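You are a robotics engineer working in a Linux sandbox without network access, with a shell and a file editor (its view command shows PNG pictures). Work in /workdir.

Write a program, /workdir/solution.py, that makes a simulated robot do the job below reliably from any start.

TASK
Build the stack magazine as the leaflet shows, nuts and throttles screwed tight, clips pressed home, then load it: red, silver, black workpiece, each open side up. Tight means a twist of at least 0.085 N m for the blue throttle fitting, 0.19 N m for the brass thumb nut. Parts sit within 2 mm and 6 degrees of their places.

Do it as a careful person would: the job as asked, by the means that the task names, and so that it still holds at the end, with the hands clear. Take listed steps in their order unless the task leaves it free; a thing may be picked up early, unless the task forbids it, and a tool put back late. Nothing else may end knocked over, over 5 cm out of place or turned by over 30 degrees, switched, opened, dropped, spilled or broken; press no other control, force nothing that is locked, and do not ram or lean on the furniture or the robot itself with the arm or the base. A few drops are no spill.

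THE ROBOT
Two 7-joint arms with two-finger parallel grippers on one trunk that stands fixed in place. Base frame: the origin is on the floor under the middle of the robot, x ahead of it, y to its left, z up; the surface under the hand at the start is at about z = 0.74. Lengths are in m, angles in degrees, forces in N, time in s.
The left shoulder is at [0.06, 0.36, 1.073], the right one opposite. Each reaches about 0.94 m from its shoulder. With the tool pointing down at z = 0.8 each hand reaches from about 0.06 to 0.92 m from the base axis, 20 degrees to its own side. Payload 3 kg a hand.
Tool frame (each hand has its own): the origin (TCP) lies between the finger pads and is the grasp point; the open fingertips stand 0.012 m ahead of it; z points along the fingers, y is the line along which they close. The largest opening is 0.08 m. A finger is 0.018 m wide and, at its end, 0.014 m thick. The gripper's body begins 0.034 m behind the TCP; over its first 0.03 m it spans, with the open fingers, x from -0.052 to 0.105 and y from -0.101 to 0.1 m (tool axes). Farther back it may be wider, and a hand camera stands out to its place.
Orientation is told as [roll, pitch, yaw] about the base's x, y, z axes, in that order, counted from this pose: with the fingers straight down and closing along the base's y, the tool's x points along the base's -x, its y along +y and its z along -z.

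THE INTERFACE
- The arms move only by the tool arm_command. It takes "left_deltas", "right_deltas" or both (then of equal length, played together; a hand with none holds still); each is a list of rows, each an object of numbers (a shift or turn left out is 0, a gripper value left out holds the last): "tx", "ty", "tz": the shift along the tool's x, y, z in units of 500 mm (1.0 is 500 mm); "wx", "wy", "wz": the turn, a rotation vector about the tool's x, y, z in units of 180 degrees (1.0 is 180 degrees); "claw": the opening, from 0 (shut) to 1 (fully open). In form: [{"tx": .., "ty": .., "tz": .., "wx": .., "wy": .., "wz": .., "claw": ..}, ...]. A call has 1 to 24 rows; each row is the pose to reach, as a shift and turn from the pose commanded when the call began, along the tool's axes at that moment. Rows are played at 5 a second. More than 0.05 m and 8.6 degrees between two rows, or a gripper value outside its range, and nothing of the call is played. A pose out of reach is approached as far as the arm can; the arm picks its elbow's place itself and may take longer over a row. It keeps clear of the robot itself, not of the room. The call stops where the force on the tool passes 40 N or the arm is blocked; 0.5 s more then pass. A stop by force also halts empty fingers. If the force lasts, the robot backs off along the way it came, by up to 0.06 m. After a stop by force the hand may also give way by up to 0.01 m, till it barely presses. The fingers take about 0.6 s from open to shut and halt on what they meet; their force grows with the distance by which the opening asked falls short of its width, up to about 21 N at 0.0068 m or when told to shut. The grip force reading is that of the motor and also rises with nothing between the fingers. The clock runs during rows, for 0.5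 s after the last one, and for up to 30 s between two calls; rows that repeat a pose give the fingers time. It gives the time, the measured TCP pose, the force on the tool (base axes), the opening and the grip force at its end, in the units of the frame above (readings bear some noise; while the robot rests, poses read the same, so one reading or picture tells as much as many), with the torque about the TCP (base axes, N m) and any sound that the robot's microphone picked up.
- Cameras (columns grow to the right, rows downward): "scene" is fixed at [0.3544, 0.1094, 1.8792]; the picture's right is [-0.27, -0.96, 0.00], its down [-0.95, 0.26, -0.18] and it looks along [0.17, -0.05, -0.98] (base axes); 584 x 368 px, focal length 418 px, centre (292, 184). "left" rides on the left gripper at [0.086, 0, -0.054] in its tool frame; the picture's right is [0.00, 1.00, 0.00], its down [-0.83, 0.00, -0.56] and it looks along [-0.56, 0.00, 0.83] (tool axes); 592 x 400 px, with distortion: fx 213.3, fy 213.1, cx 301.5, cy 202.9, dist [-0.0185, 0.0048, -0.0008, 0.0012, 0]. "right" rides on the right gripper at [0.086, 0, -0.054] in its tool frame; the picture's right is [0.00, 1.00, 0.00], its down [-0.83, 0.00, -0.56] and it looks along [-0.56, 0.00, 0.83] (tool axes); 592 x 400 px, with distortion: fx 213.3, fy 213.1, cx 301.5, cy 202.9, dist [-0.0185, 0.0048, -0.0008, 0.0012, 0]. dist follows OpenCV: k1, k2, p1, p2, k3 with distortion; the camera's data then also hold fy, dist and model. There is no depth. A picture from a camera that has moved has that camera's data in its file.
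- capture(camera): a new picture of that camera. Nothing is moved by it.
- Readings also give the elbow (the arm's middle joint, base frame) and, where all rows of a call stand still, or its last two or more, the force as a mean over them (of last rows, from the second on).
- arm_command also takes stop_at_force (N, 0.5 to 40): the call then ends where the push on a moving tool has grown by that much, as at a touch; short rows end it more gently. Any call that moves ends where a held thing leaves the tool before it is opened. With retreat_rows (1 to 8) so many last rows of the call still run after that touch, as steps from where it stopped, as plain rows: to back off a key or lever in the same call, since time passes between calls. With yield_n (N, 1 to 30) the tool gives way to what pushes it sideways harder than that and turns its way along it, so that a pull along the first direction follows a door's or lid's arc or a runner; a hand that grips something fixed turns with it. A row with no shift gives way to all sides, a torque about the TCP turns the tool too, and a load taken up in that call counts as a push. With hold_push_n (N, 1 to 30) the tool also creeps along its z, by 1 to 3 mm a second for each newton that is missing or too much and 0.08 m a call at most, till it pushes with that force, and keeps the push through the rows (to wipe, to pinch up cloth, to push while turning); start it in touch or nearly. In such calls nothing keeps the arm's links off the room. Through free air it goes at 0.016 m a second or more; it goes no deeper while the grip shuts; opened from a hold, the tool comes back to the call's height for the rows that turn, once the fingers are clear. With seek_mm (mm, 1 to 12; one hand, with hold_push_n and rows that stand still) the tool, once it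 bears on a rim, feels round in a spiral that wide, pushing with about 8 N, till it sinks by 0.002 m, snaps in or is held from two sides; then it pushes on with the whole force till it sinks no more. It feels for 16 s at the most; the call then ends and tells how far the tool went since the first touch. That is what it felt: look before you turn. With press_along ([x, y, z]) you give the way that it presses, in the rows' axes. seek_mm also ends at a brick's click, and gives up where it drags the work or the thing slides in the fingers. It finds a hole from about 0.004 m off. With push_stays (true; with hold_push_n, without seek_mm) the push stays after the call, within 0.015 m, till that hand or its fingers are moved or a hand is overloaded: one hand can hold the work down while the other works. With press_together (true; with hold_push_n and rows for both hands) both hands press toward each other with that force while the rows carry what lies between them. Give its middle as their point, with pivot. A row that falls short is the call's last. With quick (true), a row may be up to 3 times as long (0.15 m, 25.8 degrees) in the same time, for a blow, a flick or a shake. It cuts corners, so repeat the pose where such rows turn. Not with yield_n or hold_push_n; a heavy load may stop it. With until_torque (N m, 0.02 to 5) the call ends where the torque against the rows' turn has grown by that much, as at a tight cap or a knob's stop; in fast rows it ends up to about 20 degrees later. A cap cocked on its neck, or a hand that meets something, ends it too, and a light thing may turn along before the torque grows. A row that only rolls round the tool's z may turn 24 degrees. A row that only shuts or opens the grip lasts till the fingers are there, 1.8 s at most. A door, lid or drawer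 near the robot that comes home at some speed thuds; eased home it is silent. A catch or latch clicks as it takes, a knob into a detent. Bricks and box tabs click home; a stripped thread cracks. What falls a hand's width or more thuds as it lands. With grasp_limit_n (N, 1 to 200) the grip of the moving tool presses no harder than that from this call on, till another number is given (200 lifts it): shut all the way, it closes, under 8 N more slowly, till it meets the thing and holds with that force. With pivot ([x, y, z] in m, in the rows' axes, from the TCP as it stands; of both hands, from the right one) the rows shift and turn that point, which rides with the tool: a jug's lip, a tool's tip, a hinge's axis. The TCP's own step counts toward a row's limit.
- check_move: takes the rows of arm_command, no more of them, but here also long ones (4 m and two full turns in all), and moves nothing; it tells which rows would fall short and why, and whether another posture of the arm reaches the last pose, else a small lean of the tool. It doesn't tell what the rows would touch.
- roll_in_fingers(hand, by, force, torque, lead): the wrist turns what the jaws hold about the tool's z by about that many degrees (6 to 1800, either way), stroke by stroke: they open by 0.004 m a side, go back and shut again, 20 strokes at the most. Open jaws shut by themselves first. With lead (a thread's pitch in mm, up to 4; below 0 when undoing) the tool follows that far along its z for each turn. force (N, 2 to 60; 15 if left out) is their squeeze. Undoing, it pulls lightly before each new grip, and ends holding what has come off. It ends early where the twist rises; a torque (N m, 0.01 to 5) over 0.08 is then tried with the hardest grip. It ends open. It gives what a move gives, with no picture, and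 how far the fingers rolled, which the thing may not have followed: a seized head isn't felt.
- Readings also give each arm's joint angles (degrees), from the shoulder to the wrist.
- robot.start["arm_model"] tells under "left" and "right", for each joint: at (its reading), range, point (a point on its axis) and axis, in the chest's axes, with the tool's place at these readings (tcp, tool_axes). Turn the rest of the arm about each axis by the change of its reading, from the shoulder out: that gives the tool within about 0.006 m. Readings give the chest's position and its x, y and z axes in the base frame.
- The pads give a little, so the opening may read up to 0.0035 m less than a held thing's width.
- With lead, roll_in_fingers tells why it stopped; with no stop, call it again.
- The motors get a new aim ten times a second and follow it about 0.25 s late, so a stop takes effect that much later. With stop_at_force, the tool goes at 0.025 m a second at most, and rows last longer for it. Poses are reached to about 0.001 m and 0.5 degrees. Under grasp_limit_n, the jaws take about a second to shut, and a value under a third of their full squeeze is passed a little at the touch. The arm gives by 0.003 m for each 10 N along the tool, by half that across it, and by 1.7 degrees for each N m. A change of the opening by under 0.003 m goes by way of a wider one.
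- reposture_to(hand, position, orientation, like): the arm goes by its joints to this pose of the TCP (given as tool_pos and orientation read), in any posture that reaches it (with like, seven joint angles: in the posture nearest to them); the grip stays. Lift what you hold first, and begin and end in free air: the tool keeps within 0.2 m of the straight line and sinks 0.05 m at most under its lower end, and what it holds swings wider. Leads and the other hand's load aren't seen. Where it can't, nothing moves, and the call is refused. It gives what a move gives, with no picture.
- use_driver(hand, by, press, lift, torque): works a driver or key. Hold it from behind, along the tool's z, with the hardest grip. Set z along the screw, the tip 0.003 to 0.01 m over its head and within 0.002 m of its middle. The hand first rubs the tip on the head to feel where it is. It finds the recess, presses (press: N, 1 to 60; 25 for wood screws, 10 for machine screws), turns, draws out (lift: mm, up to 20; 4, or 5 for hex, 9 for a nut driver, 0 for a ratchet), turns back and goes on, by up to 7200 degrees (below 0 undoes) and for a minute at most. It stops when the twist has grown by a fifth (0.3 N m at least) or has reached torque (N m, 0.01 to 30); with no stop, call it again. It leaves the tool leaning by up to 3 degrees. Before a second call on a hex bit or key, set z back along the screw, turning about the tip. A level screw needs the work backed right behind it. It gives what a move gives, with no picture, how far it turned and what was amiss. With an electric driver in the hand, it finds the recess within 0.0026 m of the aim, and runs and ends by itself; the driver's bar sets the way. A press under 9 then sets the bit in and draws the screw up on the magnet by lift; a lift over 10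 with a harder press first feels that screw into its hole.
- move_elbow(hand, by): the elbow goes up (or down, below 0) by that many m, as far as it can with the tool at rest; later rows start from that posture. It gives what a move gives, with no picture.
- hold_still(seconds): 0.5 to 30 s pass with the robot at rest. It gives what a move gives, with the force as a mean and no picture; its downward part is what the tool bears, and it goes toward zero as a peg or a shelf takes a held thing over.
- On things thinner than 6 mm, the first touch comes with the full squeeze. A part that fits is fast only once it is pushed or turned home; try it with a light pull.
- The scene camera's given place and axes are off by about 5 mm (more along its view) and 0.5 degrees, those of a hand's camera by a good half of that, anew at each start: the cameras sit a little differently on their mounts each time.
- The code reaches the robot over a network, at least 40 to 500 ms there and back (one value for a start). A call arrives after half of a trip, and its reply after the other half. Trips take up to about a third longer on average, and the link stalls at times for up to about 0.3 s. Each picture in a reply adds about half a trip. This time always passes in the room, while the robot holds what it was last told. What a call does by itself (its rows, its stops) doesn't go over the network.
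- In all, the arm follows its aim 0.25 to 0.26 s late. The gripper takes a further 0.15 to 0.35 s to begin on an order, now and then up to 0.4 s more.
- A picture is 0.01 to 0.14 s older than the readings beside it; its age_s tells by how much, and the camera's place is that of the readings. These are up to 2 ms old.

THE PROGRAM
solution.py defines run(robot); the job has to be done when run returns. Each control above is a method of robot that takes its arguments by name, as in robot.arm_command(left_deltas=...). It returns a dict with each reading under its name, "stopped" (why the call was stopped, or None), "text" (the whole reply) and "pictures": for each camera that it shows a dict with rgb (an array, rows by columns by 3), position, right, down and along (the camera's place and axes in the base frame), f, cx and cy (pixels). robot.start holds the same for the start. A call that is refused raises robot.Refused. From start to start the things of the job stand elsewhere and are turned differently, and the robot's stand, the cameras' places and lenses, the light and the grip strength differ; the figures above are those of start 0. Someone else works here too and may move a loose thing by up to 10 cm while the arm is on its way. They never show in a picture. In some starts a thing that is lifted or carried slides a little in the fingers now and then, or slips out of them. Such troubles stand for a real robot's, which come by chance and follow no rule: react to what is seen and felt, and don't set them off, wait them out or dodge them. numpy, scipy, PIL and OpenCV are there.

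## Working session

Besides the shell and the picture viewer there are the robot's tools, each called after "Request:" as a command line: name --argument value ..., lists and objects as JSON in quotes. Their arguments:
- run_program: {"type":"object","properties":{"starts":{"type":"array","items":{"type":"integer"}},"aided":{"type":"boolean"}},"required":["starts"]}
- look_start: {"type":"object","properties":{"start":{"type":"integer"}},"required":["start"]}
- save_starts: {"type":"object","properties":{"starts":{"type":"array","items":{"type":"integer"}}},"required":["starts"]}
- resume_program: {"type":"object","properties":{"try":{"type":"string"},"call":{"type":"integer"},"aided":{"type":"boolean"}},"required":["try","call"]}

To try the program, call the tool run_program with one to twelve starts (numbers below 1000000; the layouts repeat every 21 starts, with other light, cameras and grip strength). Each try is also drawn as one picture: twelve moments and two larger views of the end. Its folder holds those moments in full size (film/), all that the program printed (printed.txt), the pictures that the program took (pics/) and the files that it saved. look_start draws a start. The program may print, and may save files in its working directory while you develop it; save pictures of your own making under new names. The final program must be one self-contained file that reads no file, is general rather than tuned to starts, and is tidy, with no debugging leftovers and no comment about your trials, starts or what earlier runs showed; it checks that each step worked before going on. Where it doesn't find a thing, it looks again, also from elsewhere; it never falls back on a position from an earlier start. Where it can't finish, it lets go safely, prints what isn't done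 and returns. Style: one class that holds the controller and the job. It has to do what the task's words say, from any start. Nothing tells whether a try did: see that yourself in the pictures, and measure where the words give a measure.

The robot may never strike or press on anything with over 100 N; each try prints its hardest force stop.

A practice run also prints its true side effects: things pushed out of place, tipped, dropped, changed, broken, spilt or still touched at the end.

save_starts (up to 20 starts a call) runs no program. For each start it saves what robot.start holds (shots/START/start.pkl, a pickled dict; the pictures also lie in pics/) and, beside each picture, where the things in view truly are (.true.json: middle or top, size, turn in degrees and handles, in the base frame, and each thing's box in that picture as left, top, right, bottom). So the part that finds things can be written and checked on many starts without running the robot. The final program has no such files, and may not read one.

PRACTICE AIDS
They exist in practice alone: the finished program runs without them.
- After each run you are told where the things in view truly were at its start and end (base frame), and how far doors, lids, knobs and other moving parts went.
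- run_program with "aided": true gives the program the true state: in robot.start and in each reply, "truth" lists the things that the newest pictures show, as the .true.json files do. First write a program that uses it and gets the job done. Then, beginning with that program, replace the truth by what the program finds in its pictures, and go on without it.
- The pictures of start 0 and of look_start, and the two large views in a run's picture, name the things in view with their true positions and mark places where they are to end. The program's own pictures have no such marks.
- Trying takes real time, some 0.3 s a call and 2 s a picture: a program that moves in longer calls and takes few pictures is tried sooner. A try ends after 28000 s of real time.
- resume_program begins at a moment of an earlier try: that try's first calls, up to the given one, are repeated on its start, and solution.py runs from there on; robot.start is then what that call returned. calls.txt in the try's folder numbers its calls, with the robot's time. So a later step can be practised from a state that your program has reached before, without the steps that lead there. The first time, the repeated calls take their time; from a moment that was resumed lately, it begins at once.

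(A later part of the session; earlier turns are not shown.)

```bash
cd /workdir; ls; ls dev dev/src runs; wc -l dev/src/*.py
```

```text
dev
pics
runs
shots
solution.py
start0
v
dev:
base0.py
c1.py
c2.py
c3.py
c4.py
c5.py
c6.py
c7.py
c8.py
cal1.pkl
cal10.pkl
cal11.pkl
cal12.pkl
cal2.pkl
cal3.pkl
cal4.pkl
cal5.pkl
cal6.pkl
cal7.pkl
cal8.pkl
cal9.pkl
col.pkl
d1.pkl
d2.pkl
d2.py
dims.py
e1.py
e2.py
e3.py
hist.py
lg.sh
main.py
map1.pkl
map10.pkl
map11.pkl
map12.pkl
map2.pkl
map3.pkl
map4.pkl
map5.pkl
map6.pkl
map7.pkl
map8.pkl
map9.pkl
mk.py
mont.py
o1
o2
off.py
old
src
t1.py
tk.py
truth.pkl
vis0.py

dev/src:
a_geom.py
b_see.py
c_plan.py
d_job.py
z_dev.py

runs:
002_start0
003_start0
004_start0
005_start0
006_start1
006_start10
006_start11
006_start12
006_start2
006_start3
006_start4
006_start5
006_start6
006_start7
006_start8
006_start9
007_start1
007_start10
008_start1
009_start1
010_start1
011_start1
012_start1
013_start1
014_start0
015_start0
016_start1
  240 dev/src/a_geom.py
  248 dev/src/b_see.py
  289 dev/src/c_plan.py
  315 dev/src/d_job.py
   57 dev/src/z_dev.py
 1149 total
```

```bash
cd /workdir; cat dev/src/a_geom.py
```

```text
"""Builds the stack magazine of the leaflet and loads it, guided by the two hand cameras and by touch."""
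from functools import cache
from itertools import product
from types import SimpleNamespace as Record

import cv2
import numpy as np
from numpy.linalg import inv, norm
from scipy.spatial.transform import Rotation

MM = 1e-3
AXES = np.eye(3)
UP = AXES[2]
HANDS = ("left", "right")
TABLE = 0.74
DOWN = np.diag([-1.0, 1.0, -1.0, 1.0])


# ---------------------------------------------------------------- poses (4 x 4, in m and degrees)

def pose(point=(0, 0, 0), rotation=AXES):
    result = np.eye(4)
    result[:3, :3], result[:3, 3] = rotation, point
    return result


def shift(x=0.0, y=0.0, z=0.0):
    return pose((x, y, z))


def turn(axis, degrees):
    return pose(rotation=Rotation.from_euler(axis, degrees, degrees=True).as_matrix())


def twist(step):
    return pose(step[:3], Rotation.from_rotvec(step[3:]).as_matrix())


def untwist(frame):
    return np.r_[frame[:3, 3], Rotation.from_matrix(frame[:3, :3]).as_rotvec()]


def apply(frame, points):
    return points @ frame[:3, :3].T + frame[:3, 3]


def heading(frame):
    return np.degrees(np.arctan2(frame[1, 0] - frame[0, 1], frame[0, 0] + frame[1, 1]))


def angle(frame):
    return np.degrees(norm(untwist(frame)[3:]))


def wrap(degrees, period=360):
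    return (degrees + period / 2) % period - period / 2


MOUNT = pose((0.086, 0, -0.0537), Rotation.from_matrix([[0, -0.827, -0.562], [1, 0, 0], [0, -0.562, 0.827]]).as_matrix())


# ---------------------------------------------------------------- shapes (given in mm)

def solid(form, low, high, colour, axis=2, sharp=1.0):
    low, high = np.array(low) * MM, np.array(high) * MM
    return Record(form=form, low=np.minimum(low, high), high=np.maximum(low, high), colour=colour, axis=axis,
                  sharp=sharp)


def box(x0, x1, y0, y1, z0, z1, colour=None, sharp=1.0):
    return solid("box", (x0, y0, z0), (x1, y1, z1), colour, sharp=sharp)


def rod(x, y, radius, z0, z1, colour, sharp=1.0):
    return solid("rod", (x - radius, y - radius, z0), (x + radius, y + radius, z1), colour, sharp=sharp)


def bar(x0, x1, z, radius, colour, sharp=1.0):
    return solid("rod", (x0, -radius, z - radius), (x1, radius, z + radius), colour, 0, sharp)


def ring(x, y, z, radius, colour=None, sharp=1.0):
    """The rim of a hole or of a spot on a level face."""
    return solid("ring", (x - radius, y - radius, z), (x + radius, y + radius, z), colour, sharp=sharp)


def moved(shape, frame):
    """The shape shifted by a frame that is turned by whole half turns at most."""
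    corners = [apply(frame, np.array([s.low, s.high])) for s in shape]
    return [Record(**{**vars(s), "low": ends.min(0), "high": ends.max(0)}) for s, ends in zip(shape, corners)]


def outline(shape, eye, step):
    """Points on the edges that face the eye, with their tangents and their worth for a fit."""
    found = []

    def line(a, b, worth):
        length = norm(b - a)
        count, inset = int(length / step + 1.37), min(0.0012 / length, 0.3)
        along = inset + (np.arange(count) + 0.5) / count * (1 - 2 * inset)
        found.append((a + along[:, None] * (b - a), np.tile((b - a) / length, (count, 1)), np.full(count, worth)))

    for s in shape:
        middle, half = (s.low + s.high) / 2, (s.high - s.low) / 2
        if s.form == "box":
            for k, a, b in product(range(3), (-1, 1), (-1, 1)):
                i, j = (k + 1) % 3, (k + 2) % 3
                edge = middle + AXES[i] * half * a + AXES[j] * half * b
                sight = (eye - edge) / norm(eye - edge)
                facing = sight[i] * a, sight[j] * b
                if max(facing) > 0.06:
                    line(edge - AXES[k] * half, edge + AXES[k] * half, s.sharp * (0.4 if min(facing) > 0 else 1))
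            continue
        k, i, j = s.axis, (s.axis + 1) % 3, (s.axis + 2) % 3
        phase = np.linspace(0, 2 * np.pi, max(int(2 * np.pi * half[i] / step), 12), endpoint=False)
        spokes = np.outer(np.cos(phase), AXES[i]) + np.outer(np.sin(phase), AXES[j])
        for end in (1,) if s.form == "ring" else (-1, 1):
            rim = middle + AXES[k] * half * end + half[i] * spokes
            cap, side = (eye - rim)[:, k] * end > 0, np.sum((eye - rim) * spokes, 1) > 0
            worth = cap if s.form == "ring" else np.where(cap & side, 0.4, cap | side)
            found.append((rim, np.cross(AXES[k], spokes), worth * s.sharp))
        across = (eye - middle) * (1 - AXES[k])
        if s.form == "rod" and norm(across) > 1.3 * half[i]:
            near, across = half[i] / norm(across), across / norm(across)
            for side in (-1, 1):
                edge = middle + half[i] * (near * across + side * np.sqrt(1 - near ** 2) * np.cross(AXES[k], across))
                line(edge - AXES[k] * half, edge + AXES[k] * half, s.sharp)
    points, tangents, worth = (np.concatenate(column) for column in zip(*found))
    return points[worth > 0], tangents[worth > 0], worth[worth > 0]


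def trace(shape, origin, rays):
    """How many lengths of each ray lie before the shape (inf if it misses), and which solid it meets."""
    rays = np.where(np.abs(rays) < 1e-12, 1e-12, rays)
    depth, which = np.full(len(rays), np.inf), np.full(len(rays), -1)
    for index, s in enumerate(shape):
        if s.form == "ring" and not s.colour:
            continue
        skin = np.array([1e-4, 1e-4, -1e-4 if s.form == "ring" else 1e-4])
        a, b = (s.low + skin - origin) / rays, (s.high - skin - origin) / rays
        enter, leave = np.minimum(a, b).max(1), np.maximum(a, b).min(1)
        if s.form != "box":
            plane = [(s.axis + 1) % 3, (s.axis + 2) % 3]
            offset, slope = (origin - (s.low + s.high) / 2)[..., plane], rays[:, plane]
            radius = (s.high - s.low)[plane[0]] / 2 - 1e-4
            square, mixed = np.sum(slope * slope, 1), np.sum(slope * offset, 1)
            spread = mixed ** 2 - square * (np.sum(offset * offset, -1) - radius ** 2)
            root = np.sqrt(np.maximum(spread, 0))
            enter = np.maximum(enter, (-mixed - root) / square)
            leave = np.where(spread > 0, np.minimum(leave, (-mixed + root) / square), -1)
        hit = (leave > enter) & (leave > 0) & (enter <= depth)
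        depth[hit], which[hit] = enter[hit], index
    return depth, which


def hidden(shape, eye, points):
    rays = points - eye
    return trace(shape, eye, rays)[0] < 1 - 0.0006 / norm(rays, axis=1)


def gripper(gap):
    """The fingers at this opening and the body behind them, in the tool frame."""
    shape = [box(-36, 33, -101, 101, -90, -35.5)]
    for side in (-1, 1):
        for inner, outer, half, z0, z1 in ((-2.5, 15.5, 10.5, -12, 13), (2, 22, 11.5, -25, -12), (4, 28, 12.5, -40, -25)):
            shape.append(box(-half, half, side * (gap * 500 + inner), side * (gap * 500 + outer), z0, z1))
    return shape


def plate_shape():
    shape = [box(-180, 180, -48, 48, 3.5, 13.2, "grey"), box(-168.3, -165.8, -8.7, 8.7, 13.2, 26.5, "black")]
    for u in (-154, -66):
        shape.append(box(u - 8.7, u + 8.7, -11.8, 11.8, 13.2, 20.2, "black"))
        shape += [box(u - 8.7, u + 8.7, side * 11.8, side * 14.7, 13.2, 30, "black") for side in (-1, 1)]
    for side in (-1, 1):
        shape += [rod(80 + side * 38, side * 29.5, 2.7, 13.2, 60.5, "grey", 0.5),
                  rod(80 - side * 38, side * 29.5, 2.7, 13.2, 22, "grey", 0.5),
                  rod(165, side * 18, 2.1, 13.2, 20.7, "grey", 0.5)]
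    return shape


SHAPES = {
    "plate": plate_shape(),
    "holder": [box(-190, 60, -24, 24, 0, 13.8, "teal"), bar(-47, 47, 25, 9, "grey")],
    "rail": [box(-74.5, 74.5, -8, 8, 0, 27, "gold"), ring(-38, 0, 27, 3.4), ring(38, 0, 27, 3.4)],
    "stop": [box(-9, 9, -27.8, 27.8, 0, 24, "red"), rod(0, -7, 1.8, 24, 30.5, "grey"), rod(0, 7, 1.8, 24, 30.5, "grey")],
    "pusher": [box(-25.7, 48, -20.5, 20.5, 0, 21.5, "grey"), box(-48, -25.7, -20.5, 20.5, 0, 13.2, "grey"),
               ring(-38, 0, 13.2, 3.4, "black")],
    "cylinder": [box(-55, -33, -11, 11, 0, 22, "grey"), box(33, 55, -11, 11, 0, 22, "grey"), bar(-33, 33, 11, 9, "grey"),
                 bar(55, 74, 11, 2.8, "grey", 0.5), box(74, 90, -7, 7, 8, 14.4, "grey"), ring(82, 0, 14.4, 3.5),
                 ring(-44, 0, 22, 4.9), ring(44, 0, 22, 4.9)],
    "throttle": [rod(0, 0, 4.5, 0, 6, "grey", 0.5), rod(0, 0, 8, 6, 20, "grey", 0.5), rod(0, 0, 7.5, 20, 32.2, "black"),
                 rod(0, 0, 6.4, 32.2, 35, "blue"), ring(0, 0, 35, 2.2)],
    "pin": [rod(0, 0, 6.8, 17.5, 31, "orange"), rod(0, 0, 2.6, 0, 17.5, "grey", 0.5)],
    "sensor": [box(-7.7, 7.7, -12.6, 12.6, 0, 24.3, "green"), bar(-11, -7.7, 14.5, 6, "black", 0.5),
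               *(box(x, x + 2.7, -half, half, 24, 24.5, "grey", 0) for x, half in ((-3.7, 1.5), (-1, 2.8), (1.7, 4.1)))],
    "reed": [box(-5.6, 5.6, -11.6, 11.6, 13.3, 22.4, "black"), box(-5.6, 5.6, 9, 11.9, 0, 13.3, "black", 0.5),
             box(-5.6, 5.6, -11.9, -9, 0, 13.3, "black", 0.5), ring(0, 0, 22.9, 1.9, "brass")],
    "bridge": [box(-51, 51, -39, 39, 0, 7.7, "navy"), rod(0, 0, 29, 7.7, 20, "navy"), ring(0, 0, 20, 25.5, "any"),
               ring(38, 29.5, 7.7, 3.6), ring(-38, -29.5, 7.7, 3.6)],
    "nut": [rod(0, 0, 12.1, 9, 21, "brass"), rod(0, 0, 7.6, 0, 9, "brass"), ring(0, 0, 21, 3.2)],
    "tube": [rod(0, 0, 24.8, 0, 70, "clear"), ring(0, 0, 70, 21.6)],
    **{f"{name} workpiece": [rod(0, 0, 19.8, 0, 25, colour), ring(0, 0, 25, 16.9)]
       for name, colour in (("red", "red"), ("silver", "grey"), ("black", "black"))},
}


# ---------------------------------------------------------------- pictures

def project(view, points):
    """Pixels of points given in the camera's frame."""
    depth = np.maximum(points[..., 2], 1e-4)
    x, y = np.clip(points[..., 0] / depth, -3, 3), np.clip(points[..., 1] / depth, -3, 3)
    k1, k2, p1, p2, k3 = view.dist
    r2 = x * x + y * y
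    gain = 1 + r2 * (k1 + r2 * (k2 + r2 * k3))
    return np.stack([view.fx * (x * gain + 2 * p1 * x * y + p2 * (r2 + 2 * x * x)) + view.cx,
                     view.fy * (y * gain + p1 * (r2 + 2 * y * y) + 2 * p2 * x * y) + view.cy], -1)


def sample(image, pixels, smooth=cv2.INTER_LINEAR):
    pixels = pixels.astype(np.float32)
    return cv2.remap(image, pixels[..., 0], pixels[..., 1], smooth, borderMode=cv2.BORDER_REPLICATE)


def find_edges(view, pixels, normals, reach):
    """The offset along each normal of the best colour edge near it, and that edge's contrast."""
    steps = np.arange(-reach - 1.5, reach + 1.51, 0.5)
    lines = pixels[:, None] + steps[None, :, None] * normals[:, None]
    along = (normals[:, ::-1] * [1, -1])[:, None]
    profile = sum(sample(view.image, lines + k * along, cv2.INTER_CUBIC) for k in (-1, 0, 1)) / 3
    slope, steps = (profile[:, 3:] - profile[:, :-3]) / 1.5, (steps[4:-1] + steps[1:-4]) / 2
    light = slope.mean(2)
    contrast = np.sqrt(light ** 2 + 3 * ((slope - light[..., None]) ** 2).sum(2))
    contrast /= profile.mean((1, 2))[:, None] + 0.5 * view.level
    before, here, after = contrast[:, :-2], contrast[:, 1:-1], contrast[:, 2:]
    offsets = steps + 0.25 * (before - after) / np.minimum(before - 2 * here + after, -1e-9)
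    merit = np.where((here >= before) & (here > after), here * np.exp(-0.5 * (steps / (0.6 * reach)) ** 2), 0)
    best = np.arange(len(merit)), merit.argmax(1)
    return np.where(merit[best] > 0, offsets[best], 0), np.where(merit[best] > 0, here[best], 0)
```

```bash
cd /workdir; cat dev/src/b_see.py
```

```text
# Log ratios red/green and blue/green and log brightness, all against the table: centre and spread.
PALETTE = [
    ("table", (0.0, 0.0, -0.2), (0.03, 0.03, 0.4)), ("grey", (0.12, 0.11, 0.0), (0.04, 0.04, 0.5)),
    ("black", (0.07, 0.15, -1.8), (0.1, 0.1, 0.4)), ("clear", (-0.01, 0.16, -0.15), (0.035, 0.04, 0.2)),
    ("teal", (-0.18, 0.19, -0.55), (0.05, 0.04, 0.35)), ("gold", (0.25, -0.43, -0.2), (0.07, 0.1, 0.5)),
    ("brass", (0.36, -0.9, -0.4), (0.09, 0.2, 0.6)), ("orange", (0.72, -0.55, -0.3), (0.12, 0.15, 0.5)),
    ("red", (0.9, 0.04, -0.5), (0.2, 0.08, 0.5)), ("red", (1.8, 0.12, -1.0), (0.45, 0.12, 0.7)),
    ("green", (-0.32, -0.17, -0.55), (0.08, 0.06, 0.4)), ("navy", (-0.16, 0.7, -1.1), (0.12, 0.17, 0.45)),
    ("blue", (-0.8, 0.7, -0.55), (0.25, 0.14, 0.4)),
]
COLOURS = list(dict.fromkeys(name for name, _, _ in PALETTE)) + ["any"]
UNSEEN = COLOURS.index("any")


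def camera(view):
    return view.tool @ view.mount


def sight_lines(view, pixels):
    """Rays through the pixels, in the camera's frame."""
    lens = np.array([[view.fx, 0, view.cx], [0, view.fy, view.cy], [0, 0, 1]])
    flat = cv2.undistortPoints(pixels.reshape(-1, 1, 2).astype(float), lens, np.array(view.dist, float))[:, 0]
    return np.c_[flat, np.ones(len(flat))]


def grid(xs, ys):
    return np.stack(np.meshgrid(xs, ys), -1)


def at_height(points, height):
    return np.concatenate([points, np.full(points.shape[:-1] + (1,), height)], -1)


def tones(view):
    light = np.log(view.image + 4)
    return np.dstack([light[..., 0] - light[..., 1], light[..., 2] - light[..., 1], light.mean(2)])


def table_tone(views):
    """How the green table looks to the camera that took these views."""
    spots, seen = at_height(grid(np.arange(0.4, 0.85, 0.006), np.arange(-0.45, 0.35, 0.006)), TABLE), []
    for view in views:
        pixels = project(view, apply(inv(camera(view)), spots))
        seen.append(sample(tones(view), pixels)[np.all((pixels > 0) & (pixels < [590, 260]), -1)])
    seen = np.concatenate(seen)
    greyness = seen[:, 0] + seen[:, 1]
    tone = np.median(seen[greyness < np.median(greyness)], 0)
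    for _ in range(3):
        tone = seen[norm(seen[:, :2] - tone[:2], axis=1) < 0.04].mean(0)
    return tone


def label_colours(view, table):
    """Gives the view a picture of indices into COLOURS; the robot's own fingers count as unseen."""
    tone = (tones(view) - table).astype(np.float32)
    coarse = tone[::4, ::4]
    bare = (norm(coarse[..., :2], axis=-1) < 0.05).astype(np.float32)
    light = cv2.GaussianBlur(coarse[..., 2] * bare, (0, 0), 10) / (cv2.GaussianBlur(bare, (0, 0), 10) + 0.003)
    tone[..., 2] -= cv2.resize(light, tone.shape[1::-1])
    misfit = [np.log1p((((tone - np.float32(centre)) / np.float32(spread)) ** 2).sum(2) / 8) * 5.5 + np.log(spread).sum()
              for _, centre, spread in PALETTE]
    view.labels = np.uint8([COLOURS.index(name) for name, _, _ in PALETTE])[np.argmin(misfit, 0)]
    rows, columns = view.labels.shape
    rays = sight_lines(view, grid(np.arange(1.5, columns, 4), np.arange(1.5, rows, 4))) @ view.mount[:3, :3].T
    own = np.isfinite(trace(gripper(view.gap), view.mount[:3, 3], rays)[0]).reshape(coarse.shape[:2])
    view.labels[cv2.resize(np.uint8(own), (columns, rows), interpolation=cv2.INTER_NEAREST) > 0] = UNSEEN
    view.labels[[0, -1]] = view.labels[:, [0, 1, -1]] = UNSEEN


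def labels_at(view, points):
    local = apply(inv(camera(view)), points)
    return np.where(local[..., 2] > 0.02, sample(view.labels, project(view, local), cv2.INTER_NEAREST), UNSEEN)


def nearest_views(views, frame):
    """The four views that show this place best."""
    spot = frame[None, None, :3, 3] + 0.01 * UP
    showing = [view for view in views if labels_at(view, spot)[0, 0] != UNSEEN]
    return sorted(showing, key=lambda view: norm((inv(camera(view)) @ frame)[:3, 3] * [1.5, 1.5, 1]))[:4]


def colour_map(views, points):
    """For each point the share of the views that show each colour there; near and steep views count most."""
    votes = np.zeros(points.shape[:2] + (len(COLOURS),), np.float32)
    rows, columns = np.indices(points.shape[:2])
    for view in views:
        offset = camera(view)[:3, 3] - points
        votes[rows, columns, labels_at(view, points)] += offset[..., 2] ** 2 / np.sum(offset ** 2, -1) ** 2.5
    votes[..., UNSEEN] = 0.3
    return votes / votes.sum(2, keepdims=True)


def bounds(shape, frame=np.eye(4)):
    corners = apply(frame, np.array([c for s in shape for c in product(*zip(s.low, s.high))]))
    return corners.min(0), corners.max(0)


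def top_view(shape, frame, spots):
    """The colours (-1 beside the shape) and heights that one sees from straight above at these spots."""
    back = inv(frame)
    origins = apply(back, at_height(spots.reshape(-1, 2), 2.0))
    depth, which = trace(shape, origins, np.tile(-back[:3, 2], (len(origins), 1)))
    colours = np.array([COLOURS.index(s.colour or "any") for s in shape] + [-1])
    return colours[which].reshape(spots.shape[:2]), 2.0 - depth.reshape(spots.shape[:2])


def match_shape(shape, rest, views, area, period, count, cell=0.002):
    """The best few places of a shape that stands as in `rest`, as (score, pose), searched over turns and the area."""
    radius = norm(np.abs(bounds(shape, rest)).max(0)[:2])
    ticks = np.arange(-int(radius / cell) - 6, int(radius / cell) + 7) * cell
    colours, heights = top_view(shape, rest, grid(ticks, ticks))
    spots = grid(np.arange(area[0], area[1], cell), np.arange(area[2], area[3], cell))
    shares = colour_map(views, at_height(spots, TABLE + np.median(heights[colours >= 0])))
    distance = cv2.distanceTransform(np.uint8(colours < 0), cv2.DIST_L2, 3) * cell
    around = (distance > 0.003) & (distance < 0.009)
    present = [c for c in np.unique(colours) if 0 <= c < UNSEEN]
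    weights = np.sqrt([np.sum(colours == c) for c in present])
    kernels = {c: w / weights.sum() * ((colours == c) / np.sum(colours == c) - 0.6 * around / around.sum())
               for c, w in zip(present, weights)}
    kernels[COLOURS.index("table")] = 0.25 * (around / around.sum() - (colours >= 0) / np.sum(colours >= 0))
    best, yaws = np.full(spots.shape[:2], -1.0), np.zeros(spots.shape[:2])
    for yaw in np.linspace(0, period, max(1, int(np.radians(period) * radius / 0.008)), endpoint=False):
        spin = cv2.getRotationMatrix2D((len(ticks) // 2,) * 2, -yaw, 1)
        score = sum(cv2.filter2D(shares[..., c], -1, cv2.warpAffine(np.float32(kernel), spin, kernel.shape),
                                 borderType=cv2.BORDER_CONSTANT) for c, kernel in kernels.items())
        yaws[score > best] = yaw
        best = np.maximum(best, score)
    found = []
    for _ in range(count):
        peak = np.unravel_index(best.argmax(), best.shape)
        found.append((best[peak], shift(*spots[peak], TABLE) @ turn("z", yaws[peak]) @ rest))
        best[top_view(shape, found[-1][1], spots)[0] >= 0] = -1
        best[norm(spots - spots[peak], axis=2) < 0.016] = -1
    return found


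# ---------------------------------------------------------------- fitting shapes to pictures

def covered(view, points, others):
    """Which of these points (base frame) the hand or other parts hide in the view."""
    eye = camera(view)[:3, 3]
    result = hidden(gripper(view.gap), view.mount[:3, 3], apply(inv(view.tool), points))
    for other in others:
        back = inv(other.frame)
        result |= hidden(other.shape, apply(back, eye), apply(back, points))
    return result


def edge_errors(view, part, reach, others, pivot):
    """How far the picture's edges lie from the part's, and how that changes as it moves in the pivot's frame."""
    seen = inv(camera(view)) @ part.frame
    eye = inv(seen)[:3, 3]
    if norm(eye) > 0.5:
        return None
    points, tangents, worth = outline(part.shape, eye, max(0.0015, 0.016 * norm(eye)))
    local = apply(seen, points)
    pixels = project(view, local)
    keep = (local[:, 2] > 0.03) & np.all((pixels > 8) & (pixels < np.array(view.image.shape[1::-1]) - 8), 1)
    keep &= ~hidden(part.shape, eye, points) & ~covered(view, apply(part.frame, points), others)
    if np.sum(keep) < 5:
        return None
    points, tangents, worth, local, pixels = points[keep], tangents[keep], worth[keep], local[keep], pixels[keep]
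    normals = (project(view, local + 1e-4 * tangents @ seen[:3, :3].T) - pixels)[:, ::-1] * [1, -1]
    normals /= norm(normals, axis=1)[:, None] + 1e-12
    slope = np.stack([np.sum((project(view, local + 1e-5 * a) - pixels) * normals, 1) / 1e-5 for a in AXES], 1)
    offsets, contrast = find_edges(view, pixels, normals, reach)
    weights = worth * np.minimum(contrast / (0.03 if part.name == "tube" else 0.07), 1) ** 2 / (1 + (offsets / (0.25 * reach)) ** 2)
    own, levers = slope @ (inv(camera(view)) @ pivot)[:3, :3], apply(inv(pivot) @ part.frame, points)
    return Record(offsets=offsets, weights=weights, worth=worth.sum(), by_part=np.c_[own, np.cross(levers, own)],
                  by_mount=-np.c_[slope, np.cross(local, slope)])


def stiffness(slack):
    """The pull back to a first guess that is good to so many mm (x, y, z) and degrees (about x, y, z)."""
    return 2.0 / (np.maximum(slack, 1e-3) * np.repeat([MM, np.radians(1)], 3)) ** 2


def fit(part, views, slack, reaches, others=(), pivot=None):
    """Moves the part's frame onto the edges in the views and returns the share of its outline that was found."""
    pivot = shift(*part.frame[:3, 3]) if pivot is None else pivot
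    guess, prior, change = inv(pivot) @ part.frame, stiffness(slack), np.zeros(6)
    found, wanted = 0.0, 0.0
    for reach in reaches:
        matrix, vector, found, wanted = np.diag(prior), -prior * change, 0.0, 0.0
        for errors in filter(None, (edge_errors(view, part, reach, others, pivot) for view in views)):
            matrix += errors.by_part.T @ (errors.by_part * errors.weights[:, None])
            vector += errors.by_part.T @ (errors.offsets * errors.weights)
            found, wanted = found + errors.weights.sum(), wanted + errors.worth
        change += np.linalg.solve(matrix, vector)
        part.frame = pivot @ twist(change) @ guess
    return found / (wanted + 1)


def calibrate(mounts, parts, views, reaches):
    """Fits both cameras' mounts, together with the places of parts that stand on the table."""
    prior = np.r_[np.tile(stiffness([5, 5, 5, 2, 2, 2]), 2), np.tile(stiffness([5, 5, 0, 0, 0, 8]), len(parts))]
    for reach in reaches:
        matrix, vector = np.diag(prior), np.zeros(len(prior))
        for (index, part), view in product(enumerate(parts), views):
            errors = edge_errors(view, part, reach, (), part.frame)
            if errors:
                own = np.r_[np.arange(6) + 6 * HANDS.index(view.hand), np.arange(6) + 12 + 6 * index]
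                change = np.c_[errors.by_mount, errors.by_part]
                matrix[np.ix_(own, own)] += change.T @ (change * errors.weights[:, None])
                vector[own] += change.T @ (errors.offsets * errors.weights)
        steps = np.linalg.solve(matrix, vector).reshape(-1, 6)
        for hand, step in zip(HANDS, steps):
            mounts[hand][:] = mounts[hand] @ twist(step)
        for part, step in zip(parts, steps[2:]):
            part.frame = part.frame @ twist(step)


def agreement(part, views, others=()):
    """The share of the part that has its own colours in the views (small patches count more), None if out of sight."""
    colours = np.array([COLOURS.index(s.colour or "any") for s in part.shape] + [UNSEEN])
    expected, shown = [], []
    for view in views:
        corners = apply(inv(camera(view)) @ part.frame, np.array(list(product(*zip(*bounds(part.shape))))))
        pixels, size = project(view, corners), np.array(view.labels.shape[::-1])
        low, high = np.clip(pixels.min(0), 0, size - 1).astype(int), np.clip(pixels.max(0), 0, size - 1).astype(int)
        if corners[:, 2].max() < 0.03 or np.any(high <= low):
            continue
        step = int(np.sqrt(np.prod(high - low) / 4000)) + 1
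        pixels = grid(np.arange(low[0], high[0], step), np.arange(low[1], high[1], step)).reshape(-1, 2)
        eye = inv(part.frame) @ camera(view)
        rays = sight_lines(view, pixels) @ eye[:3, :3].T
        depth, which = trace(part.shape, eye[:3, 3], rays)
        labels = view.labels[pixels[:, 1], pixels[:, 0]]
        keep = (colours[which] != UNSEEN) & (labels != UNSEEN)
        keep[keep] = ~covered(view, apply(part.frame, eye[:3, 3] + depth[keep, None] * rays[keep]), others)
        expected += list(colours[which[keep]])
        shown += list(labels[keep])
    if len(expected) < 25:
        return None
    counts = np.bincount(expected)
    weights = 1 / np.sqrt(counts[expected])
    return np.average(np.equal(expected, shown), weights=weights)


def arrow_skew(sensor, view):
    """Above zero if the white arrow on the sensor's top tapers toward the sensor's +x, below zero if toward its -x."""
    ticks = np.linspace(-0.0065, 0.0065, 40)
    face = apply(inv(camera(view)) @ sensor.frame, at_height(grid(ticks, ticks), 0.0243))
    red = sample(view.image, project(view, face))[..., 0]
    widths = np.sum(red > (np.median(red) + red.max()) / 2, 0) + 1e-9
    return np.average((ticks - np.average(ticks, weights=widths)) ** 3, weights=widths) / MM ** 3
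```

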